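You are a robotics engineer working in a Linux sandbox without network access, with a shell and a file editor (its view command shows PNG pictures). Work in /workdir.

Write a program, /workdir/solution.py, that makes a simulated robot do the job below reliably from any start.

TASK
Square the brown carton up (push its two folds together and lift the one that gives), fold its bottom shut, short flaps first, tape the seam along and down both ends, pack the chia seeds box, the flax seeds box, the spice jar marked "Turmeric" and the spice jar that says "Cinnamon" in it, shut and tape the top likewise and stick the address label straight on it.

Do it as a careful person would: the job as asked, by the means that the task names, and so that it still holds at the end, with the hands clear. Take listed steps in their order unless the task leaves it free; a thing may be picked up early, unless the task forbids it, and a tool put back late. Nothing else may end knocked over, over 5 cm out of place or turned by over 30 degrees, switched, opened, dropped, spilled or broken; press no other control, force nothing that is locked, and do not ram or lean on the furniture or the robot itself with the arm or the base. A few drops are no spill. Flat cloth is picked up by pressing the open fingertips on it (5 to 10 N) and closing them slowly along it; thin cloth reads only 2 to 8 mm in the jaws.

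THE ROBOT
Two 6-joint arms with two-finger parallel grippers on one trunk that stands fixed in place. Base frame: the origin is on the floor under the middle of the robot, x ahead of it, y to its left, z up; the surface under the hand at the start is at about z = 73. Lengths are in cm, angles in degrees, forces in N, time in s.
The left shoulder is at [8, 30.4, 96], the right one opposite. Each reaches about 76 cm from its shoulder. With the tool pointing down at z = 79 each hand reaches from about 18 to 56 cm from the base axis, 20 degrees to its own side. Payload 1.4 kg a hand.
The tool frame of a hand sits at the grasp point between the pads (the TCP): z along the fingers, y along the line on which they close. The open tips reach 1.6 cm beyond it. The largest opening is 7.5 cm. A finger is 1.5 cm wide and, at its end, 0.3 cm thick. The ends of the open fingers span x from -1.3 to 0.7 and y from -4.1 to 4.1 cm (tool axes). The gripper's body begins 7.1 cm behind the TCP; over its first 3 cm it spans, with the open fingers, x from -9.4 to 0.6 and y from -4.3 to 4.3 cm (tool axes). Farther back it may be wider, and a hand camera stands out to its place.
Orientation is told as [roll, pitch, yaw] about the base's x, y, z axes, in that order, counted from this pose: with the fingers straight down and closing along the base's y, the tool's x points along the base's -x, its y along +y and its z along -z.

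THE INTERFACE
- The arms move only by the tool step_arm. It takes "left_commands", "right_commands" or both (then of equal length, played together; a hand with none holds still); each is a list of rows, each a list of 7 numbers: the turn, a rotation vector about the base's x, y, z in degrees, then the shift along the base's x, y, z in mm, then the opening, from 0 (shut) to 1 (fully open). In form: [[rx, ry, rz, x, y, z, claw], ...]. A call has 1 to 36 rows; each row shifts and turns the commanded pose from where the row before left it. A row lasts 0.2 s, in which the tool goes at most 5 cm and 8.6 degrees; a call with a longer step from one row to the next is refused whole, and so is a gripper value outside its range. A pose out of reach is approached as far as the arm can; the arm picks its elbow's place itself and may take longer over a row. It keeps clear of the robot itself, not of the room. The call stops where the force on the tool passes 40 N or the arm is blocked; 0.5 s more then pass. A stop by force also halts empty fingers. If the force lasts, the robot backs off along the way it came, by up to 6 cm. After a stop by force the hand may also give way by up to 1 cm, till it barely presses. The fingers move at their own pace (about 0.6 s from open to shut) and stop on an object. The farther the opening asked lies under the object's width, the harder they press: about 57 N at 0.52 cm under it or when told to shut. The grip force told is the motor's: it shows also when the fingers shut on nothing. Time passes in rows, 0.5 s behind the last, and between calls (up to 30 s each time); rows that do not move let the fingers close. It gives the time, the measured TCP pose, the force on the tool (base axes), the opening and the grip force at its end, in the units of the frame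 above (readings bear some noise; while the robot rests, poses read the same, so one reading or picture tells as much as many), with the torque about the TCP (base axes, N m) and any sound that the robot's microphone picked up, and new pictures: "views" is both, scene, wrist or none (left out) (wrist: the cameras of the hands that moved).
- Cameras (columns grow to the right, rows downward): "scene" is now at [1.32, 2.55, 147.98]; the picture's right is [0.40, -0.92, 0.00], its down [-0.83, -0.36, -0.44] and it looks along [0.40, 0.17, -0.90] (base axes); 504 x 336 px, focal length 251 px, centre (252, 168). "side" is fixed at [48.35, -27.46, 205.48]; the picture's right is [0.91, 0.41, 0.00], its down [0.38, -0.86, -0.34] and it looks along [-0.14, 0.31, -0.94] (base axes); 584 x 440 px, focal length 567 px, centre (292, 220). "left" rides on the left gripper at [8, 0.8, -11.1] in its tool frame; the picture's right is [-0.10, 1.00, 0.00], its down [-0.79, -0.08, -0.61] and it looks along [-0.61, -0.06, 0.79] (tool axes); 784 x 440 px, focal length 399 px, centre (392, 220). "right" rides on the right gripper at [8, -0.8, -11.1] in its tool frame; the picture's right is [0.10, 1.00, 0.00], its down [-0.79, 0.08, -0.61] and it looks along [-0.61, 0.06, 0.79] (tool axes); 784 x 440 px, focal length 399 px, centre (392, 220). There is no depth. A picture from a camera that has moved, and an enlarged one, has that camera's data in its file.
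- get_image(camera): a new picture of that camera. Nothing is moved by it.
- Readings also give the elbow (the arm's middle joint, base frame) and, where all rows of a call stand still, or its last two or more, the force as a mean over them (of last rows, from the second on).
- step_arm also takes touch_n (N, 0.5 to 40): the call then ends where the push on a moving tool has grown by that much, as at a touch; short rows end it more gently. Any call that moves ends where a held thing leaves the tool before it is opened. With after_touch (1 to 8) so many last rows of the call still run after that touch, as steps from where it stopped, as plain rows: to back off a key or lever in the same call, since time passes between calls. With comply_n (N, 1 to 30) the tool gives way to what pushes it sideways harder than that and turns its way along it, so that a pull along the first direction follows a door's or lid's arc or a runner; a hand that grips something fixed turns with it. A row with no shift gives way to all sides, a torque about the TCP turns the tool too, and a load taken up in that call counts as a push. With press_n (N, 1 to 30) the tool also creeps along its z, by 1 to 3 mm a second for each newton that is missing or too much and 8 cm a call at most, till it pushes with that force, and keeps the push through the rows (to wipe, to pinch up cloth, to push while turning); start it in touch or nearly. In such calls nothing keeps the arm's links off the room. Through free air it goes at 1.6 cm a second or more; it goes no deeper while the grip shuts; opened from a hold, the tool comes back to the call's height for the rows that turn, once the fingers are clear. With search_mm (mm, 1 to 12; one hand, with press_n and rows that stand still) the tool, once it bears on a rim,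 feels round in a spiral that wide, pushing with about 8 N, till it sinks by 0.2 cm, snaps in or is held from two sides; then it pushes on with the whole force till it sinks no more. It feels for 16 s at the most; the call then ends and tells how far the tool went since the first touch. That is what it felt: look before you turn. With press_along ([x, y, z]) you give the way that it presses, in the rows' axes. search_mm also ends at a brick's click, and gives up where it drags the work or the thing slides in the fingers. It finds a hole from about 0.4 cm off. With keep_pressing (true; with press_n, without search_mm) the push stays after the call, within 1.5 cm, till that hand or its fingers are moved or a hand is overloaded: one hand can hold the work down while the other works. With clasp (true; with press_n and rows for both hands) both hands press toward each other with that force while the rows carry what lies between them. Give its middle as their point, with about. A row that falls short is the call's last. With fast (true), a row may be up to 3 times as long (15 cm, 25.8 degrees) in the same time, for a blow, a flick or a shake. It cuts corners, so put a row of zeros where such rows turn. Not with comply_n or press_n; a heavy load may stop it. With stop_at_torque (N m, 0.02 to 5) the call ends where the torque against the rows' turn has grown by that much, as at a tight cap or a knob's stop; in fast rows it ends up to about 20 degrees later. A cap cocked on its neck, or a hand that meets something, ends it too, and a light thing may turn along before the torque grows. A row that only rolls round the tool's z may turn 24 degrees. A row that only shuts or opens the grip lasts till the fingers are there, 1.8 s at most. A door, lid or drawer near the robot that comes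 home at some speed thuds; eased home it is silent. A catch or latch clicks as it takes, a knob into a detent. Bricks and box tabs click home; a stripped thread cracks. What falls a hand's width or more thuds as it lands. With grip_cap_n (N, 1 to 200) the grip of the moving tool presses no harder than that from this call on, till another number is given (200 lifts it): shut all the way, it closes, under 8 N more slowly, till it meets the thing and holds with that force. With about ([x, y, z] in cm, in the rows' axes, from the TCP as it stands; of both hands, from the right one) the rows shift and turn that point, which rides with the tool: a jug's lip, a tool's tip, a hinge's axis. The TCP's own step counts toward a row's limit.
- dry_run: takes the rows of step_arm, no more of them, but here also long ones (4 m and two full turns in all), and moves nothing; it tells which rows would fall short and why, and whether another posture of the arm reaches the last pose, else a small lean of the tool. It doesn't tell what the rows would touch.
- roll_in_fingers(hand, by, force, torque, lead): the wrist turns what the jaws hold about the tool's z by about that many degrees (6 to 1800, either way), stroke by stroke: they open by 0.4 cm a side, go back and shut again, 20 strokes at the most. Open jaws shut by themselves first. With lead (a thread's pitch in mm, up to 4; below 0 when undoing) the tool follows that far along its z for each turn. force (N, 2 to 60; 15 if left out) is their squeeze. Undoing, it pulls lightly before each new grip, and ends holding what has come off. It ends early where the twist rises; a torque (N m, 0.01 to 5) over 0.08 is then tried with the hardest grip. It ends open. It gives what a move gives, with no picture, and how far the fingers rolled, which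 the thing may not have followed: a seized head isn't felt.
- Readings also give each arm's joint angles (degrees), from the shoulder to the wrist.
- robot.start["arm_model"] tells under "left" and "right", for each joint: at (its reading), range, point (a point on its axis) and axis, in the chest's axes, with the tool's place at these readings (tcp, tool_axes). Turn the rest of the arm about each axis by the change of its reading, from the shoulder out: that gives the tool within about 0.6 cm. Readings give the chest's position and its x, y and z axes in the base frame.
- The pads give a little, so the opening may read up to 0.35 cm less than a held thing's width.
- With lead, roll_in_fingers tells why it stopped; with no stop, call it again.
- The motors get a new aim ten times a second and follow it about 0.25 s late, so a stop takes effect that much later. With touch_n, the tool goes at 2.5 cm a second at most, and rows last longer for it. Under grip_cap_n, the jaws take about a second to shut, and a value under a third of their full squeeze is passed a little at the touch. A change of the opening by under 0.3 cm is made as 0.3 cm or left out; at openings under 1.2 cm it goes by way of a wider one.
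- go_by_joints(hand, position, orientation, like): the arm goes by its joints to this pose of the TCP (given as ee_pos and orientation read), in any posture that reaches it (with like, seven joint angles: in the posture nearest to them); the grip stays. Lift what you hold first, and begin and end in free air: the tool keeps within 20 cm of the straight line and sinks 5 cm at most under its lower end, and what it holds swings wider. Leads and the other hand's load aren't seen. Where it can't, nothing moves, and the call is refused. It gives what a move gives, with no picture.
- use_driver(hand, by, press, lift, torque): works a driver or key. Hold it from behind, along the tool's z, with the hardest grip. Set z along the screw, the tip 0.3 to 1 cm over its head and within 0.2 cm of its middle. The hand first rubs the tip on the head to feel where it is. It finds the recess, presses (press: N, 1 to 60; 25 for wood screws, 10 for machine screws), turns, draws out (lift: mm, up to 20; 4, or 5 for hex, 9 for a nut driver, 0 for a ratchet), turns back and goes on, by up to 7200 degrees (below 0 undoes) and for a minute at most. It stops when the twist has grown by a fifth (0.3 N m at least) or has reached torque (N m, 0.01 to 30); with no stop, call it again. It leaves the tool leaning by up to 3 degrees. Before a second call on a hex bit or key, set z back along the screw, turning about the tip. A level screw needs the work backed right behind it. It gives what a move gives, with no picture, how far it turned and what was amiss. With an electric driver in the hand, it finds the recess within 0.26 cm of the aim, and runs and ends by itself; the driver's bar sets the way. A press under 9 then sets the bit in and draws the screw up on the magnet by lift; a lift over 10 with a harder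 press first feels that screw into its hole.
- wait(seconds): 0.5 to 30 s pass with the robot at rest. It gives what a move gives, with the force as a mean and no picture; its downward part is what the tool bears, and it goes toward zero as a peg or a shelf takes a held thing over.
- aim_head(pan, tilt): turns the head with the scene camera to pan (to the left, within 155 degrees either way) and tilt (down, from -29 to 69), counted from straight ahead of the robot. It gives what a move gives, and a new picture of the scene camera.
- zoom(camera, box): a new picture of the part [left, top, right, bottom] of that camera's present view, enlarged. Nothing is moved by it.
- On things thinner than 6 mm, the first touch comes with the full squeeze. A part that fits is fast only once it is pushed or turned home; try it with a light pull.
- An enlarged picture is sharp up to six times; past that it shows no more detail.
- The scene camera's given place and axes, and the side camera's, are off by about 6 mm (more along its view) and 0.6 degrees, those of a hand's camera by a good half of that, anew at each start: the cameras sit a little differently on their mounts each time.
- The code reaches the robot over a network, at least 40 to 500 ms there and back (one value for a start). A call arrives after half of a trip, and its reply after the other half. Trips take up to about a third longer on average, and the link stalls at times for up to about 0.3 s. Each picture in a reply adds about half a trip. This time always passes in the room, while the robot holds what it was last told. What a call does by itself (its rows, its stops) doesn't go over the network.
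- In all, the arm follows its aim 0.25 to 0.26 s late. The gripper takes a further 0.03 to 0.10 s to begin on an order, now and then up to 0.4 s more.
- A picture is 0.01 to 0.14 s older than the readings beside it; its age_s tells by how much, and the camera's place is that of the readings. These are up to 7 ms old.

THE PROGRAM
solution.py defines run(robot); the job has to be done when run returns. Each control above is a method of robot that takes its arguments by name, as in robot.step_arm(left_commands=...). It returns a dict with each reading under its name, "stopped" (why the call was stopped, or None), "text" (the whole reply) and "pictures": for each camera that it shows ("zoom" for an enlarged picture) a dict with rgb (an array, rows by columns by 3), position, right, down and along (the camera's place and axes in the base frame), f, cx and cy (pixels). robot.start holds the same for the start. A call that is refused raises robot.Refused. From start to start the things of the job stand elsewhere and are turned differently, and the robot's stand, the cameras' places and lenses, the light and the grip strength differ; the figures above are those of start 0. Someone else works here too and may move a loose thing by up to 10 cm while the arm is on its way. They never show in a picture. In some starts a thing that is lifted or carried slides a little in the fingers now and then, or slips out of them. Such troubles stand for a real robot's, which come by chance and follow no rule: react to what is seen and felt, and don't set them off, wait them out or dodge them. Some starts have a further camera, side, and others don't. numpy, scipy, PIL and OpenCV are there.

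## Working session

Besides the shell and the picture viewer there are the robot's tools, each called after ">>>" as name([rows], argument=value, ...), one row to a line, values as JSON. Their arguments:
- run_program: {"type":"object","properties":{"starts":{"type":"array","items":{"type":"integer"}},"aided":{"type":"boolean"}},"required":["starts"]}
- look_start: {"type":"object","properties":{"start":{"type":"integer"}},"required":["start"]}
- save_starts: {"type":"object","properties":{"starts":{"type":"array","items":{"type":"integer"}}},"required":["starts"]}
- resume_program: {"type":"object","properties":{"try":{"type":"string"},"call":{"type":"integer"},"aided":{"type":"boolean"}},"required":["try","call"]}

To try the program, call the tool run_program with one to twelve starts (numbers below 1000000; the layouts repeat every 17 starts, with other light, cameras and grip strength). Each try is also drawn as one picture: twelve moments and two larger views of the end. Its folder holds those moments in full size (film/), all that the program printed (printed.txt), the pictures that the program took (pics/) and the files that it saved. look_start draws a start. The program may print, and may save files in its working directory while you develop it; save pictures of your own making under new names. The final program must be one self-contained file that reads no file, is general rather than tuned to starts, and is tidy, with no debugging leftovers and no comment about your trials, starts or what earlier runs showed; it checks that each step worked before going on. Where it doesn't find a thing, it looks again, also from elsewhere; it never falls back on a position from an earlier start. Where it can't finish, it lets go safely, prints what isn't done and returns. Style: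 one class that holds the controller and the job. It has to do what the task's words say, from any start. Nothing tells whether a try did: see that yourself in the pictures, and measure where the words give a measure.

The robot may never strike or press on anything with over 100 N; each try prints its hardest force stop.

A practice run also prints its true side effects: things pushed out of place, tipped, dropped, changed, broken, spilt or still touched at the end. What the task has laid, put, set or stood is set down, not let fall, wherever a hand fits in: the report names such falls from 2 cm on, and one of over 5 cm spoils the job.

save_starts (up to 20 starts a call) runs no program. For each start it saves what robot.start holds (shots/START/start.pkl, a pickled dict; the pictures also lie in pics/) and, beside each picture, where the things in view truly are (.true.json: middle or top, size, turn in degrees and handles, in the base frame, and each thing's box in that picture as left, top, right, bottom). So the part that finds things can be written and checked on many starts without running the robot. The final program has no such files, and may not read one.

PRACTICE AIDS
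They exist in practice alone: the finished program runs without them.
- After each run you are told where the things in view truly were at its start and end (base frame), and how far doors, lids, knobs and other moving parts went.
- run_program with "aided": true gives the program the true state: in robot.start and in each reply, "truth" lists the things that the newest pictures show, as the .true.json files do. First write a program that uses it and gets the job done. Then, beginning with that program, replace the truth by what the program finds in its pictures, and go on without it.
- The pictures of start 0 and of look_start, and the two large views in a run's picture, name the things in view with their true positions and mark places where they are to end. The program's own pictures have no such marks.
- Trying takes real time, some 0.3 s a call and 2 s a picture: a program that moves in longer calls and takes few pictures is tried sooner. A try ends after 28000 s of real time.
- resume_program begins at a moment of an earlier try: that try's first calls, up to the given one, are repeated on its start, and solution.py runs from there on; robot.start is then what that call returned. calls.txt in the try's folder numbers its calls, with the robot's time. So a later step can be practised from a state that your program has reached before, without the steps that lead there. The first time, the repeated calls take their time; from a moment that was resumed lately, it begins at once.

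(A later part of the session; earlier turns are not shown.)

View /workdir/runs/079_start46/film.png

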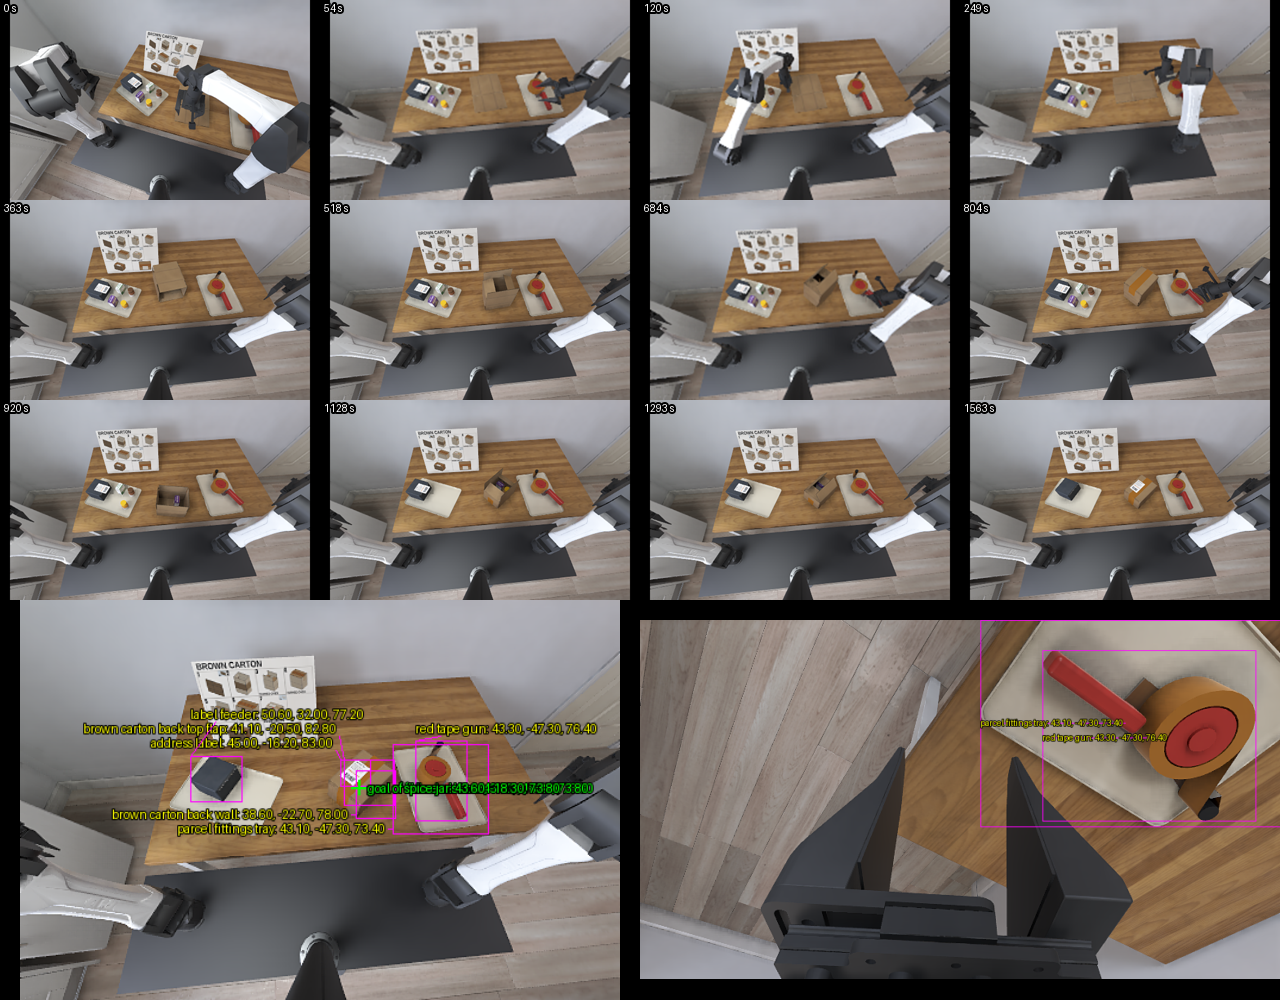

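```bash
cd /workdir && cat > /tmp/v2.py <<'E'
from S import *
ims=[]
for run in ['079_start46','079_start50','079_start36','079_start47','079_start38']:
    p=fetch(f'runs/{run}/end.pkl') if os.path.exists(f'runs/{run}/end.pkl') else None
    f=sorted(glob.glob(f'runs/{run}/st_*'))[-1]; b=bot(run,int(os.path.basename(f)[3:7]))
    c=dict(b.carton,upper=np.full(4,90.))
    p=b.for_carton(p); q,c=b.fit_carton(p,c,skew=0)
    top=carton_top(c)
    z,y=np.meshgrid(np.arange(1,-11,-.04),np.arange(7,-7,-.04),indexing='ij')
    P=apply(top,np.stack([np.full(z.shape,-LENGTH/2-BOARD),y,z],-1).reshape(-1,3)).reshape(*z.shape,3)
    im=np.ascontiguousarray(sample(p['rgb'],project(p,P)).astype(np.uint8))
    for k in range(12): cv2.line(im,(0,25+25*k),(25,25+25*k),(0,255,255),1); cv2.putText(im,str(k),(28,30+25*k),0,.4,(0,255,255),1)
    ims.append(label(im,run[-2:])); print(run,q,c['upper'])
sheet(ims,5,.85)
E
./py /tmp/v2.py
```

```text
079_start46 1.1497608918822404 [90. 90. 90. 90.]
079_start50 1.2351261008460885 [90. 90. 90. 90.]
079_start36 1.153697373729882 [90. 90. 90. 90.]
079_start47 1.2264641401101701 [90. 90. 90. 90.]
079_start38 1.2248369348291779 [90. 90. 90. 90.]
```

View /workdir/view/a.png

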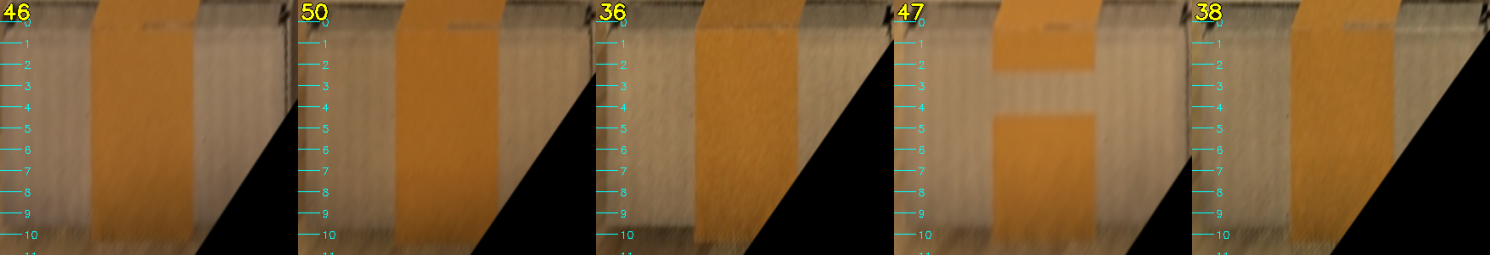

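```bash
cd /workdir; for s in 34 37; do echo "== $s"; ./lg 079_start$s "05tape" 26 175; done
```

```text
== 34
[326] 05tapebott t=908 real=1160 cpu=107
 m q=0.52 at [ 47.7 -15.6 79.8] yaw -91.8 skew 90 up [ 0 0 0 -0] [337] C=[41.5, -15.3, 86.5] yaw -91.0 tilt 180 backB=90 frontB=90 leftB=90 rightW=90
 SEARCH q=1.44 at [ 41.6 -15.3 79.8] yaw -91.1 skew 90 up [ 0 -0 0 -0] [344] C=[41.5, -15.3, 86.5] yaw -91.0 tilt 180 rightW=90
[344] 06tipover t=955 real=1232 cpu=123
[344] in ['set_upright', 'stand_up', 'best', 'best']
 TROUBLE found no way to stand the carton up
 SEARCH q=1.44 at [ 41.6 -15.3 79.8] yaw -91.2 skew 90 up [-0 -0 -0 -0] [358] C=[41.5, -15.3, 86.5] yaw -91.0 tilt 180 rightW=90
[358] in ['set_upright', 'stand_up', 'best', 'best']
 TROUBLE found no way to stand the carton up
 SEARCH q=1.44 at [ 41.6 -15.3 79.8] yaw -91.2 skew 90 up [-0 -0 -0 -0] [372] C=[41.5, -15.3, 86.5] yaw -91.0 tilt 180 rightW=90
[372] in ['set_upright', 'stand_up', 'best', 'best']
 TROUBLE found no way to stand the carton up
 SEARCH q=1.44 at [ 41.6 -15.3 79.8] yaw -91.3 skew 90 up [-0 -0 -0 -0] [386] C=[41.5, -15.3, 86.5] yaw -91.0 tilt 180 rightW=90
[386] in ['set_upright', 'stand_up', 'best', 'best']
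 TROUBLE found no way to stand the carton up
 SEARCH q=1.43 at [ 41.6 -15.3 79.8] yaw -91.1 skew 90 up [-0 -0 -0 -0] [400] C=[41.5, -15.3, 86.5] yaw -91.0 tilt 180 rightW=90
[400] in ['set_upright', 'stand_up', 'best', 'best']
 TROUBLE found no way to stand the carton up
Gave up: found no way to stand the carton up Not done: stand the carton upright, pack the chia seeds box, pack the flax seeds box, pack the turmeric jar, pack the cinnamon jar
== 37
[473] 05tapebott t=1195 real=1600 cpu=162
 m q=0.29 at [ 53.5 -13 79.8] yaw -89.5 skew 90 up [-0 0 -0 -0] [484] C=[47.6, -13.0, 86.4] yaw -79.0 tilt 90 backB=90 frontB=90 leftB=90 rightB=90 rightW=90
 SEARCH q=1.23 at [ 55.6 -17.6 84.3] yaw -87.2 skew 89 up [83 91 70 91] [491] C=[48.4, -18.3, 84.4] yaw -87.0 tilt 90
 m q=-0.20 at [ 53.5 -15.5 79.8] yaw -90.2 skew 90 up [ 0 -0 0 -0] [501] C=[55.3, -17.4, 84.4] yaw -82.0 tilt 90 frontB=90 leftB=90 rightB=90 rightW=90
 SEARCH q=1.23 at [ 62.5 -16.1 84.3] yaw -81.1 skew 89 up [61 91 72 92] [508] C=[55.3, -17.4, 84.4] yaw -82.0 tilt 90
 m q=-0.26 at [ 52.9 -14.4 79.8] yaw -80.7 skew 90 up [-0 0 0 -0] [518] C=[55.6, -17.2, 84.4] yaw -80.0 tilt 90 frontB=90 leftB=90 rightB=90 rightW=90
 SEARCH q=1.24 at [ 62.7 -15.7 84.3] yaw -79.9 skew 89 up [55 93 72 92] [525] C=[55.6, -17.2, 84.4] yaw -80.0 tilt 90
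[525] in ['lay_over']
 TROUBLE the carton does not tip over
 SEARCH q=1.26 at [ 62.7 -15.7 84.3] yaw -80.2 skew 89 up [53 93 72 89] [539] C=[55.6, -17.2, 84.4] yaw -80.0 tilt 90
 m q=-0.24 at [ 53.1 -14.2 79.8] yaw -80.1 skew 90 up [-0 -0 -0 -0] [549] C=[55.8, -17.1, 84.4] yaw -79.0 tilt 90 frontB=90 leftB=90 rightB=90 rightW=90
 SEARCH q=1.26 at [ 62.9 -15.5 84.3] yaw -78.4 skew 89 up [52 95 72 89] [556] C=[55.8, -17.1, 84.4] yaw -79.0 tilt 90
 m q=0.26 at [ 52.2 -14.9 79.8] yaw -99.0 skew 90 up [-0 0 -0 -0] [566] C=[49.5, -15.1, 84.4] yaw -99.0 tilt 90 frontB=90 leftB=90 rightB=90 rightW=90
 SEARCH q=1.33 at [ 56.7 -15.6 84.3] yaw -99.3 skew 91 up [48 94 72 90] [573] C=[49.5, -15.1, 84.4] yaw -99.0 tilt 90
 m q=-0.13 at [ 53.7 -14.8 79.8] yaw -90.1 skew 90 up [ 0 -0 0 0] [583] C=[54.8, -15.6, 84.4] yaw -80.0 tilt 90 frontB=90 leftB=90 rightB=90 rightW=90
 SEARCH q=1.29 at [ 61.9 -14.1 84.3] yaw -80.0 skew 89 up [48 94 72 93] [590] C=[54.8, -15.6, 84.4] yaw -80.0 tilt 90
[590] in ['lay_over']
 TROUBLE the carton does not tip over
 SEARCH q=1.28 at [ 61.9 -14.1 84.3] yaw -79.9 skew 89 up [48 95 72 94] [604] C=[54.8, -15.6, 84.4] yaw -80.0 tilt 90
 m q=-0.17 at [ 53.5 -14.2 79.8] yaw -89.9 skew 90 up [0 0 0 0] [614] C=[55.2, -16.3, 84.4] yaw -77.0 tilt 90 backB=90 frontB=90 leftB=90 rightB=90 rightW=90
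 SEARCH q=1.26 at [ 62.3 -14.5 84.3] yaw -76.9 skew 89 up [46 96 72 95] [621] C=[55.2, -16.3, 84.4] yaw -77.0 tilt 90
 m q=1.28 at [ 49.2 -16 79.8] yaw -90.1 skew 90 up [ 0 0 -0 -0] [631] C=[48.6, -16.3, 86.5] yaw -90.0 tilt 180 backB=90 frontB=90 leftB=90 rightW=90
[631] 06tipover t=1670 real=2131 cpu=303
 m q=0.97 at [ 36.9 -13.7 82.5] yaw -97.3 skew 87 up [2 7 6 3] [645] C=[45.3, -15.9, 78.0] yaw -99.0 tilt 90 backB=90 frontB=90 rightB=90 rightW=90
 SEARCH q=1.03 at [ 43.4 -15 79.8] yaw -100.5 skew 88 up [ 0 0 -0 0] [651] C=[45.3, -15.9, 78.0] yaw -99.0 tilt 90 rightW=90
[656] in ['set_upright', 'stand_up', 'take_flap', 'confirm_carton', 'confirm']
```

```bash
cd /workdir && grep -h -B1 -A1 "STOP" runs/079_start*/log.txt | grep -A1 STOP | cut -c1-330 | grep -v "^--" | sed 's/; the commanded pose.*//' ; grep -B1 "TROUBLE" runs/079_start*/log.txt | grep " in \[" | cut -c1-150 | sed 's/runs.079_start//; s/.log.txt-/ /'
```

```text
[267] STOP ["right joints allow a turn about the tool's z of: [0.0, -240.0]", 'stopped in row 7 (right hand): the held thing left the tool
   right now [-52.4, 16.6, 0.0, 128.3, 25.6, 68.6, 109.5] F [0.2, 0.2, -2.4]
[323] STOP ["left joints allow a turn about the tool's z of: [60.0, -180.0]", 'stopped in row 6 (left hand): the held thing left the tool
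   left now [10.4, 46.4, 0.0, 52.4, 70.1, 77.0, -56.4] F [-2.5, 0.1, -0.2]
[540] STOP ['right hand out of reach, approached as far as the arm can: row 11 (row 11: the arm would meet the other arm; short by 0.9 cm and 0.0 degrees)', "left joints allow a turn about the tool's z of: [0.0, -120.0]", "right joints allow a turn about the tool's z of: [0.0, -20.0]"]
   left now [34.7, 56.1, 0.0, 61.3, 32.8, 54.0, 2.4] F [-0.6, 0.5, 14.1]
[393] STOP ["left joints allow a turn about the tool's z of: [130.0, -110.0]", 'stopped in row 5 (left hand): the held thing left the tool
   left now [-12.5, 21.8, 0.0, 108.3, 38.8, 89.8, 6.0] F [-1.7, -0.1, 0.0]
[426] STOP ["left joints allow a turn about the tool's z of: [110.0, -120.0]", 'stopped in row 6 (left hand): the held thing left the tool
   left now [-19.3, 55.3, 0.0, 46.5, 60.3, 90.0, -5.9] F [-0.4, 0.1, -0.2]
[450] STOP ["left joints allow a turn about the tool's z of: [120.0, -120.0]", 'stopped in row 5 (left hand): the held thing left the tool
   left now [-8.3, 45.6, 0.0, 53.1, 63.3, 102.2, -1.6] F [-4.0, -0.4, -1.8]
[367] STOP ['right hand out of reach, approached as far as the arm can: row 2 (row 2: joint 4 at its end (1 is at the shoulder); short by 1.0 cm and 3.0 degrees)', "right joints allow a turn about the tool's z of: [10.0, 0.0]"]
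   right now [-42.5, 78.5, 0.0, 14.8, 86.1, 71.3, 103.0] F [-0.9, 0.3, 1.9]
34 [115] in ['square_up', 'check_carton', 'clear_view', 'park', 'travel', 'move', 'follow', 'commands']
34 [344] in ['set_upright', 'stand_up', 'best', 'best']
34 [358] in ['set_upright', 'stand_up', 'best', 'best']
34 [372] in ['set_upright', 'stand_up', 'best', 'best']
34 [386] in ['set_upright', 'stand_up', 'best', 'best']
34 [400] in ['set_upright', 'stand_up', 'best', 'best']
35 [53] in ['survey', 'find_all', 'find_furniture']
35 [104] in ['survey', 'find_all', 'find_furniture']
35 [162] in ['survey', 'find_all', 'find_furniture']
35 [216] in ['survey', 'find_all', 'find_furniture']
35 [269] in ['survey', 'find_all', 'find_furniture']
36 [268] in ['tape_shut', 'fetch_gun', 'take_gun', 'move', 'follow', 'send', 'send']
36 [303] in ['tape_shut', 'tape_seam', 'hold_long_flaps']
36 [344] in ['tape_shut', 'tape_seam', 'hold_long_flaps']
36 [385] in ['tape_shut', 'tape_seam', 'hold_long_flaps']
37 [264] in ['tape_shut', 'tape_seam', 'hold_long_flaps']
37 [305] in ['tape_shut', 'tape_seam', 'hold_long_flaps']
37 [346] in ['tape_shut', 'tape_seam', 'hold_long_flaps']
37 [401] in ['tape_shut', 'tape_seam', 'hold_long_flaps']
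37 [525] in ['lay_over']
37 [590] in ['lay_over']
37 [656] in ['set_upright', 'stand_up', 'take_flap', 'confirm_carton', 'confirm']
37 [675] in ['set_upright', 'stand_up', 'take_flap', 'confirm_carton']
37 [699] in ['set_upright', 'stand_up', 'take_flap']
37 [723] in ['set_upright', 'stand_up', 'take_flap']
37 [747] in ['set_upright', 'stand_up', 'take_flap']
38 [324] in ['pack', 'carry_goods', 'travel', 'move', 'follow', 'send', 'send']
38 [542] in ['tape_shut', 'tape_seam', 'roll_tape', 'follow', 'send', 'send']
38 [563] in ['tape_shut', 'shut_long_flaps', 'fold_long_flap', 'turn_flap', 'best', 'best']
38 [577] in ['tape_shut', 'shut_long_flaps', 'fold_long_flap', 'turn_flap', 'best', 'best']
38 [601] in ['tape_shut', 'shut_long_flaps', 'fold_long_flap', 'turn_flap', 'take_flap']
38 [624] in ['tape_shut', 'shut_long_flaps', 'fold_long_flap', 'turn_flap', 'take_flap']
43 [117] in ['square_up', 'overbend', 'choose', 'best', 'best']
43 [132] in ['square_up', 'overbend', 'choose', 'best', 'best']
43 [146] in ['square_up', 'overbend', 'choose', 'best', 'best']
43 [160] in ['square_up', 'overbend', 'choose', 'best', 'best']
43 [174] in ['square_up', 'overbend', 'choose', 'best', 'best']
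45 [367] in ['pack', 'carry_goods', 'steer']
45 [394] in ['pack', 'carry_goods', 'move', 'follow', 'send', 'send']
45 [421] in ['pack', 'carry_goods', 'steer']
45 [453] in ['pack', 'carry_goods', 'steer']
45 [484] in ['pack', 'carry_goods', 'steer']
47 [323] in ['set_upright', 'stand_up', 'take_flap']
47 [348] in ['set_upright', 'stand_up', 'take_flap']
47 [427] in ['pack', 'carry_goods', 'move', 'follow', 'send', 'send']
47 [451] in ['pack', 'carry_goods', 'travel', 'move', 'follow', 'send', 'send']
47 [623] in ['tape_shut']
47 [638] in ['tape_shut', 'shut_long_flaps', 'fold_long_flap', 'turn_flap', 'best', 'best']
47 [652] in ['tape_shut', 'shut_long_flaps', 'fold_long_flap', 'turn_flap', 'best', 'best']
47 [667] in ['tape_shut', 'shut_long_flaps', 'fold_long_flap', 'turn_flap', 'best', 'best']
47 [681] in ['tape_shut', 'shut_long_flaps', 'fold_long_flap', 'turn_flap', 'best', 'best']
48 xxxxx[429] in ['shut_long_flaps', 'fold_long_flap', 'turn_flap', 'best', 'best']
48 xxxxx[452] in ['shut_long_flaps', 'fold_long_flap', 'turn_flap', 'best', 'best']
48 xxxxx[475] in ['shut_long_flaps', 'fold_long_flap', 'turn_flap', 'best', 'best']
48 xxxxx[498] in ['shut_long_flaps', 'fold_long_flap', 'turn_flap', 'best', 'best']
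48 xxxxx[521] in ['shut_long_flaps', 'fold_long_flap', 'turn_flap', 'best', 'best']
49 [258] in ['tape_shut', 'tape_seam', 'hold_long_flaps']
49 [296] in ['tape_shut', 'tape_seam', 'hold_long_flaps']
49 [368] in ['lay_over', 'tumble_carton', 'carry_carton', 'travel', 'move', 'follow', 'send', 'send']
49 [728] in ['tape_shut', 'fetch_gun', 'turn_gun_for_taping', 'take_gun', 'best', 'best']
49 [743] in ['tape_shut', 'fetch_gun', 'turn_gun_for_taping', 'take_gun', 'best', 'best']
49 [758] in ['tape_shut', 'fetch_gun', 'turn_gun_for_taping', 'take_gun', 'best', 'best']
49 [773] in ['tape_shut', 'fetch_gun', 'turn_gun_for_taping', 'take_gun', 'best', 'best']
49 [788] in ['tape_shut', 'fetch_gun', 'turn_gun_for_taping', 'take_gun', 'best', 'best']
```

```bash
cd /workdir && cat src/g_open.py src/k_pack.py
```

```text
    # ------------------------------------------------------------ squaring the carton up

    def floor_room(self, places, points):
        """How far points of something flat stay from trays and card, at each of its places (x, y, yaw)."""
        points = apply(standing(*np.moveaxis(places, -1, 0), TABLE + .5), points)
        return np.min([box_distance(points, (frame, half + 99 * Z)).min(-1)
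                       for frame, half in self.solids['trays'] + self.solids['card']], 0)

    def align_carton(self):
        """Drags the flat carton to where there is room to open it, with its bottom flaps towards the robot."""
        u, v = grid(np.linspace(-1, 1, 11), np.linspace(-1, 1, 9))
        rim = np.column_stack([u * (LENGTH + WIDTH) / 2, v * (HEIGHT / 2 + FLAP), 0 * u])[np.maximum(abs(u), abs(v)) == 1]
        fingers = np.array([((LENGTH + WIDTH) / 2 + 2, side * 4.2, 0) for side in (1, -1)])

        def awkwardness(places):
            x, y, yaw = places.T
            room = self.floor_room(places, np.vstack([rim, fingers]))
            return (abs(x - 50) / 2 + abs(y + 20) / 8 + abs(wrap(yaw + 90)) / 8 + np.interp(room, (-9, .2, 1.5), (30, 1, 0))
                    + 2 * np.maximum(self.table_edge + 12.8 - x, 0))

        places = np.column_stack(grid(np.arange(44, 55, 1.), np.arange(-32, -5, .5), np.arange(-98, -81, 4.)))
        goal = places[awkwardness(places).argmin()]
        for attempt in range(6):
            frame = self.carton['frame']
            here = np.r_[apply(frame, WIDTH / 2 * X)[:2], goal[2] + wrap(yaw_of(frame) - goal[2])]
            if np.diff(awkwardness(np.array([goal, here]))) < 1.6 + .5 * attempt:
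                return
            share = np.linspace(0, 1, 13)[:, None]
            bends = np.column_stack(grid(np.arange(-6, 7, 1.5), np.arange(-6, 7, 1.5), [-20, 0, 20]))[:, None]
            ways = here + (goal - here) * share + bends * np.sin(np.pi * share)**.5
            room = np.minimum(self.floor_room(ways[:, 1:-1], rim), 1.5).mean(1)
            way = ways[np.argmax(room - np.linalg.norm(bends[:, 0] * (1, 1, .2), axis=1) / 40)]
            self.drag_carton(way[:max(2, np.cumprod(abs(way[:, 2] - here[2]) < 70).sum())])
            self.park()
            self.find_flat_carton(self.overview())
        raise Trouble('could not lay the carton straight')

    def drag_carton(self, places):
        """Slides the flat carton's middle through places (x, y, yaw) under a fingertip of each hand."""
        places = np.concatenate([places[:1], places, places[-1:]])
        frames = standing(*places[:, :2].T, places[:, 2] - places[[0, -1], 2].mean(), TABLE + 2 * BOARD)
        roll, lean, slant = grid(np.arange(0, 360, 45), [15, 30], [0, .25, .5])
        ways, other = {}, ()
        for hand, side in SIDE.items():
            tips = apply(frames, 9.5 * side * Y)
            tips[[0, -1], 2] += 4
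            grips = tool(np.column_stack([slant, -side * sin(lean), -cos(lean)]), X, np.zeros(3)) @ turn(Z, roll)
            ways[hand] = self.choose('drag the carton', hand, shift(tips) @ grips[:, None], self.obstacles(['carton', 'table']),
                                     (lean - 15) / 40 + slant, opening=0, other=other)
            other = self.along(hand, ways[hand], 0)
        for hand, way in ways.items():
            self.travel(hand, way[0], 0, hold=0)
        self.confirm_carton()
        pushes = {}
        for hand, way in ways.items():
            heading = np.gradient(way[1:-1, :3, 3], axis=0)
            heading /= np.linalg.norm(heading, axis=1, keepdims=True) + .1
            pushes[hand] = [way[1], pushing(way[1], -5 * Z),
                            *(pushing(frame, 1.5 * ahead - 5 * Z) for frame, ahead in zip(way[2:-1], heading[1:])),
                            pushing(way[-2], -5 * Z), way[-2], way[-1]]
        self.follow(pushes, step=1.3)
        self.carton = lying_carton(*apply(standing(*places[-1]), -WIDTH / 2 * X)[:2], places[-1, 2], 2)

    def fold_tip(self, carton, angle):
        """Where fingertips touch the lying carton's right wall, just under its upper fold, at a skew."""
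        below = np.interp(angle, (36, 110), (.25, 1.5))
        return apply(carton['frame'], (LENGTH / 2 + .8 + WIDTH * cos(angle), WIDTH * (sin(angle) - .5) - BOARD - below, 0))

    def pin_poses(self, tips, leans):
        """Rows of poses in which the left fingertips come down on the lying carton's lowest flap from the robot's side."""
        e, up, near = self.carton['frame'][:3, :3].T
        slant, lean = grid([-.2, -.05, .1, .25, .4], leans)
        along = np.outer(slant, e) - np.outer(sin(lean), near) - np.outer(cos(lean), up)
        return tool(along[:, None], -e, np.array(tips)), abs(slant - .25) + abs(lean - leans[0]) / 15

    def fold_poses(self, tips):
        """Rows of poses in which the open right fingers push the lying carton's fold."""
        e, up, near = self.carton['frame'][:3, :3].T
        slant = np.array([-.3, -.15, .05, .2, .35])
        return tool((np.outer(slant, e) - up)[:, None], -e, np.array(tips)), 2 * abs(slant - .05)

    def start_opening(self):
        """Holds the left fold's lower layer and pushes the right fold towards it, lifting it as it gives."""
        e, up, near = self.carton['frame'][:3, :3].T
        strip = apply(self.carton['frame'], (0, -WIDTH / 2 - BOARD, HEIGHT / 2 + FLAP))
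        angles = (2, 6, 10, 15, 20, 28, 35, 42)
        tips = [self.fold_tip(self.carton, angle) for angle in angles]
        behind = tips[0] + .7 * e - .1 * up
        around = self.obstacles(['carton', 'table', 'trays'])
        ways, cost = self.pin_poses([strip + 4 * up, strip], [18])
        above, pin = self.choose('hold the flat carton', 'left', ways, around, cost, opening=0, other=())
        ways, cost = self.fold_poses([behind + 5 * up, behind, *tips, self.fold_tip(self.carton, 20) + 2 * e])
        way = self.choose('push the fold', 'right', ways, around, cost, opening=FULL_OPENING, other=self.along('left', pin, 0))
        self.travel('right', way[0], FULL_OPENING, hold=0)
        self.travel('left', above, 0, hold=0)
        self.confirm_carton()
        pin = self.pin_strip(pin, near)
        self.move('right', way[1], step=1, hold=2)
        self.move('right', *(pushing(frame, -6 * e) for frame in way[2:-1]), step=.5, hold=8)
        self.move('right', pushing(way[-3], -3 * e), way[-1], shift(5 * up) @ way[-1], step=1)
        self.move('left', pin, shift(2 * near + 2 * up) @ pin, step=1)
        self.carton['skew'] = 18

    def pin_strip(self, edge, outwards):
        """Steps the left fingertips off the upper layer on to the narrow strip of the lower one that stands out."""
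        levels = []
        for offset in np.r_[-1.2, np.arange(-.45, 1.2, .14)]:
            frame = shift(offset * outwards) @ edge
            self.move('left', shift(1.8 * Z) @ frame, frame, step=.5)
            levels.append(self.fingertip('left')[2])
            self.note('probe', offset, (self.fingertip('left') - apply(edge, TIP * Z)) @ outwards, levels[-1] - TABLE)
            if levels[-1] < levels[0] - .25:
                self.move('left', pushing(shift(.2 * Z) @ frame, -12 * Z), hold=2)
                self.note('pinned', (self.fingertip('left') - apply(edge, TIP * Z)) @ outwards, self.fingertip('left')[2] - TABLE)
                return shift(.2 * Z) @ frame
            self.move('left', shift(1.8 * Z) @ frame, step=1, hold=0)
        raise Trouble('did not feel the edge of the flat carton')

    def overbend(self):
        """Pushes the half open carton well past square, as its creases spring back."""
        carton = self.carton
        e, up, near = carton['frame'][:3, :3].T
        goods = [solid for name in THINGS for solid in self.solids[name]]
        for slide in np.arange(np.clip(carton['frame'][1, 3] + 16, 0, 5), 9, .5):
            bent = carton_panels(dict(carton, frame=shift(slide * e) @ carton['frame'], skew=135))
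            points = np.concatenate([np.linspace(*edge, 15) for edge in outline(bent.values())[0]])
            if min(box_distance(points, solid).min() for solid in goods) > 1.2:
                break
        angles = np.linspace(carton['skew'], 134, 12)
        slides = np.interp(angles, (max(60, angles[0]), 115), (0, slide))[:, None] * e
        spot = apply(carton['frame'], (1, -WIDTH / 2, HEIGHT / 2 + FLAP - .9))
        around = self.obstacles(['carton', 'table', 'trays'])
        ways, cost = self.pin_poses([spot + 3.5 * near + 2.5 * up, spot + up, *(spot + slides)], [40, 36, 32])
        pin = self.choose('hold the carton down', 'left', ways, around, cost, opening=0, other=())
        tips = [self.fold_tip(carton, angle) for angle in angles] + slides
        back = [self.fold_tip(carton, angle) + slides[-1] for angle in (115, 100, 85, 70)]
        ways, cost = self.fold_poses([tips[0] + 2.5 * e + 4 * up, tips[0] + 2.5 * e, *tips, *back, back[-1] + 1.5 * (e + up)])
        way = self.choose('push the fold', 'right', ways, around, cost, opening=FULL_OPENING, other=self.along('left', pin[-1], 0))
        self.travel('left', pin[0], 0, hold=0)
        self.travel('right', way[0], FULL_OPENING, hold=0)
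        self.confirm_carton()
        self.follow({'left': [pin[1], pin[2], pushing(pin[2], -12 * up)], 'right': [way[1]] * 3}, step=1)
        drag = 3.5 * np.minimum(np.linalg.norm(np.diff(slides, axis=0, prepend=0), axis=1) * 3, 1)
        pushes = [(cos(angle) * up * (angle > 90) - sin(angle) * e) * np.interp(angle, (100, 134), (3, 5.5)) for angle in angles]
        self.follow({'left': [pushing(frame, pull * e - 12 * up) for frame, pull in zip(pin[2:], drag)],
                     'right': [pushing(frame, push) for frame, push in zip(way[2:-5], pushes)]}, step=1)
        self.call('wait', seconds=12)
        self.move('right', *way[-5:], step=1.5)
        self.move('left', pin[-1], shift(slides[-1]) @ pin[0], step=1)
        self.carton = dict(carton, frame=shift(slides[-1]) @ carton['frame'], skew=88)

    def square_up(self):
        """Opens the flat carton to a square tube that lies on its front wall."""
        for _ in range(9):
            if self.carton['skew'] < 9:
                self.align_carton()
                self.start_opening()
            else:
                self.overbend()
            self.check_carton(skew=8)
            if self.carton['skew'] > 86:
                return
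        if self.carton['skew'] < 78:
            raise Trouble('could not square the carton up')

    # ------------------------------------------------------------ packing

    def check_thing(self, name, hand):
        """Looks at a thing with the head and with a hand close to it. Returns the shift from where it was thought to be."""
        known, model = self.things[name], self.model_of(name, self.things[name])
        others = self.obstacles([name, 'table', 'trays', 'robot', 'room'])
        pictures = [dict(picture, solids=others) for picture in (self.hand_picture(hand), self.look(corners(self.solids[name][0])))]
        values, quality = fit_model(pictures, model, known, (.6, .6, 4), (.4, .2, .1, .05))
        seen = sum(edge_points(picture, model, known, .05)[2] for picture in pictures)
        self.note('check', values - known, quality, seen)
        if seen > 12 and quality < .2 * seen / (seen + 10):
            raise Trouble(f'the {name} is no longer where it was')
        return np.r_[(values - known)[:2], 0] * (seen > 12)

    def goods_plan(self, hand, name, lean, offset, lowered, obstacles, cost):
        """How a hand takes one of the goods with a grip and lowers it through one of some rows of poses."""
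        jar = name in JARS
        fingers = -sin(lean) * X - cos(lean) * Z
        grip = tool(fingers, X, offset * X + (GOODS_HEIGHT - 1) * Z + .9 * fingers)
        frames = self.place_of(name) @ turn(Z, np.arange(0, 360, 15 if jar else 180))
        takes = shift(np.outer([7, 4.4, 0], Z)) @ (frames @ grip)[:, None]
        taking = self.rate(hand, takes, self.obstacles([name]), opening=6.2, other=())
        self.load[hand] = goods_load(jar, grip)
        lowering = self.rate(hand, lowered @ grip, obstacles, opening=4.6, other=())
        self.load[hand] = None
        first = np.argmax(taking - abs(self.solve(hand, takes[:, -1])[0][:, 5]) / 500)
        last = np.argmax(lowering - cost)
        return {'rating': min(taking[first], lowering[last]), 'hand': hand, 'grip': grip, 'take': takes[first],
                'lowering': lowering[last], 'lowered': lowered[last], 'cost': abs(lean - 15) / 200 + offset / 10 + cost[last]}

    def packing_plans(self, name):
        """Ways to stand one of the goods in its place in the carton. Over the flaps it may be tilted for more reach."""
        jar = name in JARS
        heading, inset, tilt = grid([-90, -80, -102, -115] if jar else [-90], [0, .25], [0, 15, 28, 40])
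        along, across = PLACES[name]
        places = carton_top(self.carton) @ standing(along - np.sign(along) * inset, across, heading, -HEIGHT)
        lifts, shares = np.array([HEIGHT + FLAP + 1.2, 13, 9, 5, 2.5, 0]), np.array([1, .85, .65, .45, .28, .12])
        obstacles = self.obstacles(['table', name] + [('lower', wall) for wall in range(4)])
        plans = []
        for hand, side in SIDE.items():
            axis = np.cross(unit((places[0, :3, 3] - (6, 30 * side, 0)) * (1, 1, 0)), Z)
            lowered = (shift(np.outer(lifts, Z) + places[:, None, :3, 3]) @ turn(axis, np.outer(tilt, shares), 6.5 * Z)
                       @ pose(places[:, None, :3, :3]))
            plans += [self.goods_plan(hand, name, lean, offset, lowered, obstacles, tilt / 500 + inset / 2)
                      for lean, offset in zip(*grid(np.arange(0, 41, 5), [0] if jar else [1.6, 2]))]
        return plans

    def nearing_plans(self, name, packer):
        """Ways to stand one of the goods on a free spot from which a hand can pack it."""
        x, y = grid(np.arange(self.table_edge + 4, 60, 1.), np.arange(-25, 45, 1.))
        points = np.column_stack([x, y, 0 * x + TABLE + 5])
        tray, half = self.solids['trays'][0]
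        off_rim = abs(box_distance(points, (tray, half + 99 * Z)))
        room = np.min([box_distance(points, solid) for solid in self.obstacles(['table', 'trays', 'robot', name])], 0)
        offsets = points - (6, 30 * SIDE[packer], 0)
        radius, heading = np.hypot(*offsets.T[:2]), np.degrees(np.arctan2(offsets[:, 1], offsets[:, 0]))
        in_carton = np.linalg.norm(points - self.carton['frame'][:3, 3], axis=1) < 15
        cost = np.maximum(radius - 38, 30 - radius) + 9 * (np.maximum(6 - room, 0) + np.maximum(4 - off_rim, 0) + 9 * in_carton)
        index, twist = grid(np.argsort(cost + np.hypot(x - self.things[name][0], y - self.things[name][1]) / 3)[:36:3],
                            np.arange(0, 360, 15) if name in JARS else [0, 180, 15, 195, -15, 165])
        frames = standing(x[index], y[index], heading[index] + twist, self.floor_at(x[index], y[index]))
        obstacles = self.obstacles(['table', 'trays', name])
        return [self.goods_plan(hand, name, lean, 0, shift(np.outer([8, 2.5, 0], Z)) @ frames[:, None], obstacles, cost[index] / 50)
                for hand in SIDE for lean in range(-45, 46, 15)]

    def pack(self, name):
        """Takes one of the goods and stands it in the carton, by way of a handier spot if need be."""
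        for attempt in range(2):
            plans = self.packing_plans(name)
            direct = attempt or max(plan['rating'] for plan in plans) > .15
            if not direct:
                plans = self.nearing_plans(name, max(plans, key=lambda plan: plan['lowering'])['hand'])
            plan = self.best_plan('pack the ' + name, plans)
            self.note(name, direct, plan['hand'], plan['rating'], plan['grip'][:3, 2], plan['lowered'][-1, :3, 3])
            self.carry_goods(name, plan['hand'], plan['grip'], plan['take'], plan['lowered'])
            if direct:
                self.packed[name], self.solids[name] = np.linalg.inv(self.carton['frame']) @ plan['lowered'][-1], []
                self.park(plan['hand'])
                self.check_carton(skew=0, flaps=3)
                return

    def carry_goods(self, name, hand, grip, take, lowered):
        jar, way = name in JARS, lowered @ grip
        self.park(OTHER[hand])
        self.travel(hand, take[1], 6.2, hold=2)
        take = shift(self.check_thing(name, hand)) @ take
        self.steer(hand, [take[1], take[2]])
        self.grip(hand, 0, hold=7, grip_cap_n=20 if jar else 10)
        self.note('width', self.width(hand), self.fingertip(hand) - apply(take[2], TIP * Z))
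        if not 3.1 < self.width(hand) < 4.4:
            raise Trouble('did not get hold of the ' + name)
        self.load[hand], self.solids[name] = dict(goods_load(jar, grip), name=name, taken=take[2]), []
        self.move(hand, take[0], step=1.2, hold=0)
        self.travel(hand, way[0], hold=1)
        correction = self.steer(hand, [*way[:-1], shift(.9 * Z) @ way[-1]], step=1.2)
        self.move(hand, shift(-.2 * Z) @ way[-1] @ correction, step=.5, hold=2)
        self.note('down', self.fingertip(hand) - apply(way[-1], TIP * Z))
        self.load[hand], self.solids[name] = None, [goods_solid(jar, lowered[-1])]
        self.things[name] = np.r_[lowered[-1, :2, 3], yaw_of(lowered[-1])]
        self.move(hand, way[-1] @ correction, opening=self.width(hand) + 1, hold=3)
        self.move(hand, *way[-2::-1][:4], hold=0)
```

```bash
cd /workdir && ./lg 079_start45 "09pack" 24 170; echo; ./lg 079_start47 "06tip" 12 170; grep -h "m q=.* 79.8\]" runs/07[09]_start*/log.txt | grep "rightW=90" | grep "B=90" | awk '{print $2,$4,$5,$6,$7}' | tr '\n' ';' | cut -c1-1200
```

```text
[354] 09packflaxseedbox t=961 real=1238 cpu=97
 turmeric jar True left 0.44 [-0.17 -0 -0.98] [ 30.17 -13.87 73.7 ]
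[367] in ['pack', 'carry_goods', 'steer']
 TROUBLE something is in the way of the left hand
 SEARCH q=1.12 at [ 34.1 -11.1 78.2] yaw -99.4 skew 90 up [ 2 -4 -1 3] [386] C=[40.9, -12.5, 78.0] yaw -100.0 tilt 90 rightW=88
 turmeric jar True left 0.45 [-0.17 -0 -0.98] [ 30.26 -13.96 73.7 ]
[393] STOP [
 left now [-12.5, 21.8, 0.0, 108.3, 38.8, 89.8, 6.0] F [-1.7, -0.1, 0.0]
[394] in ['pack', 'carry_goods', 'move', 'follow', 'send', 'send']
 TROUBLE an arm was stopped: stopped in row 5 (left hand): the held thing left the tool
 SEARCH q=1.12 at [ 34.2 -11.1 78.2] yaw -99.7 skew 90 up [ 3 -4 -1 3] [408] C=[40.9, -12.5, 78.0] yaw -100.0 tilt 90 rightW=88
 turmeric jar True left 0.41 [-0 -0 -1] [ 30.26 -13.93 73.7 ]
[421] in ['pack', 'carry_goods', 'steer']
 TROUBLE something is in the way of the left hand
 SEARCH q=1.13 at [ 34.2 -11.1 78.2] yaw -99.3 skew 90 up [ 2 -4 0 3] [441] C=[40.9, -12.5, 78.0] yaw -100.0 tilt 90 rightW=88
 turmeric jar True left 0.45 [-0.09 -0 -1 ] [ 30.29 -13.96 73.7 ]
[453] in ['pack', 'carry_goods', 'steer']
 TROUBLE something is in the way of the left hand
 SEARCH q=1.13 at [ 34.2 -11.1 78.2] yaw -99.8 skew 90 up [ 3 -4 0 3] [472] C=[40.9, -12.5, 78.0] yaw -100.0 tilt 90 rightW=88
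 turmeric jar True left 0.44 [-0.17 -0 -0.98] [ 30.24 -13.91 73.7 ]
[484] in ['pack', 'carry_goods', 'steer']
 TROUBLE something is in the way of the left hand
Gave up: something is in the way of the left hand Not done: pack the turmeric jar, pack the cinnamon jar, fold the short top flaps, fold the long top flaps, tape the top,

[314] 06tipover t=899 real=1052 cpu=73
[323] in ['set_upright', 'stand_up', 'take_flap']
 TROUBLE did not get hold of the flap
 SEARCH q=1.36 at [ 50.9 -16.9 79.8] yaw -88.7 skew 90 up [0 0 0 0] [339] C=[51.2, -16.9, 86.5] yaw -88.0 tilt 180
[348] in ['set_upright', 'stand_up', 'take_flap']
 TROUBLE did not get hold of the flap
 SEARCH q=1.37 at [ 49.8 -16.7 79.8] yaw -90.2 skew 90 up [-0 0 0 0] [363] C=[50.2, -16.7, 86.5] yaw -90.0 tilt 180
 m q=1.31 at [ 38 -11.2 78.2] yaw -99.9 skew 90 up [ 2 -1 -1 -2] [376] C=[45.0, -12.4, 78.0] yaw -100.0 tilt 90 rightW=90
[376] 07stanupri t=1049 real=1239 cpu=115
 chia seeds box True left 0.42 [-0.64 -0 -0.77] [ 39.8 -14.81 73.7 ]
 m q=1.27 at [ 38 -11.2 78.2] yaw -99.9 skew 90 up [ 3 -1 -1 -2] [397] C=[45.0, -12.4, 78.0] yaw -100.0 tilt 90 rightW=90
[397] 08packchiaseedbox t=1096 real=1290 cpu=118
q=0.43 [ 49.6 -16.1 79.8];q=0.41 [ 49.9 -16. 79.8];q=0.42 [51. -8.8 79.8] yaw;q=0.40 [ 50.3 -16.2 79.8];q=0.49 [ 49. -19. 79.8];q=0.40 [ 49. -16.2 79.8];q=0.42 [ 49.8 -16.2 79.8];q=0.52 [ 47.7 -15.6 79.8];q=1.32 [ 49.8 -16.1 79.8];q=0.29 [ 53.5 -13. 79.8];q=-0.20 [ 53.5 -15.5 79.8];q=-0.26 [ 52.9 -14.4 79.8];q=-0.24 [ 53.1 -14.2 79.8];q=0.26 [ 52.2 -14.9 79.8];q=-0.13 [ 53.7 -14.8 79.8];q=-0.17 [ 53.5 -14.2 79.8];q=1.28 [ 49.2 -16. 79.8];q=1.40 [ 49.3 -16.1 79.8];q=1.37 [ 49.1 -16.2 79.8];q=1.33 [ 49.2 -17.9 79.8];q=1.38 [ 50.2 -16. 79.8];
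```

```bash
cd /workdir && sed -n '/07stan/,$p' runs/079_start45/log.txt | grep -v "SEARCH\|STOP\|overlap\|confirm" | cut -c1-130 | head -32; sed -n 355,368p runs/079_start45/calls.txt | tr '\n' ';'; ls runs/079_start45/film; grep -n "PLACES" src/b_models.py
```

```text
[311] 07stanupri t=868 real=1127 cpu=91
   chia seeds box True left 0.58 [-0.57 -0.   -0.82] [ 35.92 -14.8   73.7 ]
   check [ 0.33 -0.2   2.5 ] 0.42 102.32
   width 3.58 [ 0.19 -0.06  0.13]
   down [ 0.02 -0.09  0.09]
  m q=1.15 at [ 34.1 -11.2  78.2] yaw -100.2 skew 91 up [ 3. -2.  0. -1.] [333]  C=[40.9, -12.5, 78.0] yaw -100.0 tilt 90 rightW=8
[333] 08packchiaseedbox t=916 real=1187 cpu=94
   flax seeds box True left 0.74 [-0.5  -0.   -0.87] [37.04 -8.53 73.7 ]
   check [ 0.11 -0.42  0.16] 0.32 90.47
   width 3.53 [-0.04 -0.09  0.23]
   down [-0.   -0.06  0.18]
  m q=1.08 at [ 34.1 -11.2  78.2] yaw -100.4 skew 91 up [ 3. -3. -2. -1.] [354]  C=[40.9, -12.5, 78.0] yaw -100.0 tilt 90 rightW=8
[354] 09packflaxseedbox t=961 real=1238 cpu=97
   turmeric jar True left 0.44 [-0.17 -0.   -0.98] [ 30.17 -13.87  73.7 ]
   check [-0.01 -0.04  0.02] 0.33 257.42
   width 3.82 [-0.1  -0.25 -0.15]
[367] in ['pack', 'carry_goods', 'steer']
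   TROUBLE something is in the way of the left hand
   turmeric jar True left 0.45 [-0.17 -0.   -0.98] [ 30.26 -13.96  73.7 ]
   check [-0.12 -0.1  -0.06] 0.32 258.22
   width 3.85 [ 0.01 -0.17 -0.1 ]
   left now [-12.5, 21.8, 0.0, 108.3, 38.8, 89.8, 6.0] F [-1.7, -0.1, 0.0]
[394] in ['pack', 'carry_goods', 'move', 'follow', 'send', 'send']
   TROUBLE an arm was stopped: stopped in row 5 (left hand): the held thing left the tool; the commanded pose is now the measured 
   turmeric jar True left 0.41 [-0. -0. -1.] [ 30.26 -13.93  73.7 ]
   check [-0.07 -0.07 -0.01] 0.34 252.46
   width 3.86 [ 0.23 -0.12 -0.05]
[421] in ['pack', 'carry_goods', 'steer']
   TROUBLE something is in the way of the left hand
   turmeric jar True left 0.45 [-0.09 -0.   -1.  ] [ 30.29 -13.96  73.7 ]
   check [ 0.01 -0.04  0.01] 0.34 253.24
   width 3.84 [-0.15  0.03 -0.07]
355 965.3 s step_arm;356 968.8 s step_arm;357 969.0 s get_image;358 969.2 s zoom;359 970.8 s step_arm;360 972.9 s step_arm;361 977.0 s step_arm;362 980.4 s step_arm;363 987.4 s step_arm;364 988.7 s step_arm;365 990.5 s step_arm;366 992.5 s step_arm;367 994.4 s step_arm;368 995.4 s step_arm;00_0s.png
01_55s.png
02_111s.png
03_188s.png
04_302s.png
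05_431s.png
06_543s.png
07_716s.png
08_837s.png
09_964s.png
10_1073s.png
11_1261s.png
215:PLACES = {'chia seeds box': (3.3, 2.4), 'flax seeds box': (-3.3, 2.4), 'turmeric jar': (3.3, -3.5), 'cinnamon jar': (-3.3, -3.5)}
```

```bash
cd /workdir && cat > /tmp/v3.py <<'E'
from S import *
ims=[]
for run,call in [('079_start45',354),('079_start46',359),('079_start47',397)]:
    b=bot(run,call)
    fs=sorted(glob.glob(f'runs/{run}/pics/*_zoom.png'))
    # picture number of the call: count pictures in calls.txt
    n=None
    best=None
    for f in fs:
        d=json.load(open(f.replace('.png','.json')))
        k=int(os.path.basename(f)[:3])
        if call+20<k<call+50: best=(best or [])+[f]
    print(run,[os.path.basename(f)[:3] for f in best])
E
./py /tmp/v3.py; python3 - <<'E'
import json
print(json.load(open('/workdir/runs/079_start47/pics/662_zoom.json')).keys())
E
ls runs/079_start45/pics/*.png | xargs -n1 basename | awk -F_ '$1>=370 && $1<=425' | tr '\n' ' '
```

```text
079_start45 ['379', '395', '400']
079_start46 ['380', '385', '401', '406']
079_start47 ['420', '436', '441']
dict_keys(['position', 'right', 'down', 'along', 'f', 'cx', 'cy', 'age_s'])
374_zoom.png 375_scene.png 378_left.png 379_zoom.png 395_zoom.png 396_scene.png 399_left.png 400_zoom.png 419_zoom.png 420_zoom.png 421_zoom.png 422_zoom.png 423_zoom.png 424_zoom.png 425_zoom.png 
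```

```bash
cd /workdir && cat > /tmp/v3.py <<'E'
from S import *
ims=[]
for run,call,n in [('079_start45',333,374),('079_start45',354,395),('079_start46',359,401),('079_start47',397,436)]:
    b=bot(run,call); p=mosaic(run,[n],b)
    im=p['rgb'].copy()
    for name,pl in b.packed.items():
        im=draw(dict(p),lambda v: outline([goods_solid(name in JARS,b.carton['frame']@pl)]),[0],im,crop=None)
    c=project(p,b.carton['frame'][None,:3,3]+(0,0,4))[0].astype(int)
    for i in (p['rgb'],im): ims.append(cv2.resize(i[max(0,c[1]-90):c[1]+90,max(0,c[0]-110):c[0]+110],None,fx=1.7,fy=1.7,interpolation=cv2.INTER_CUBIC))
sheet(ims,4)
E
./py /tmp/v3.py
```

```text
(no output)
```

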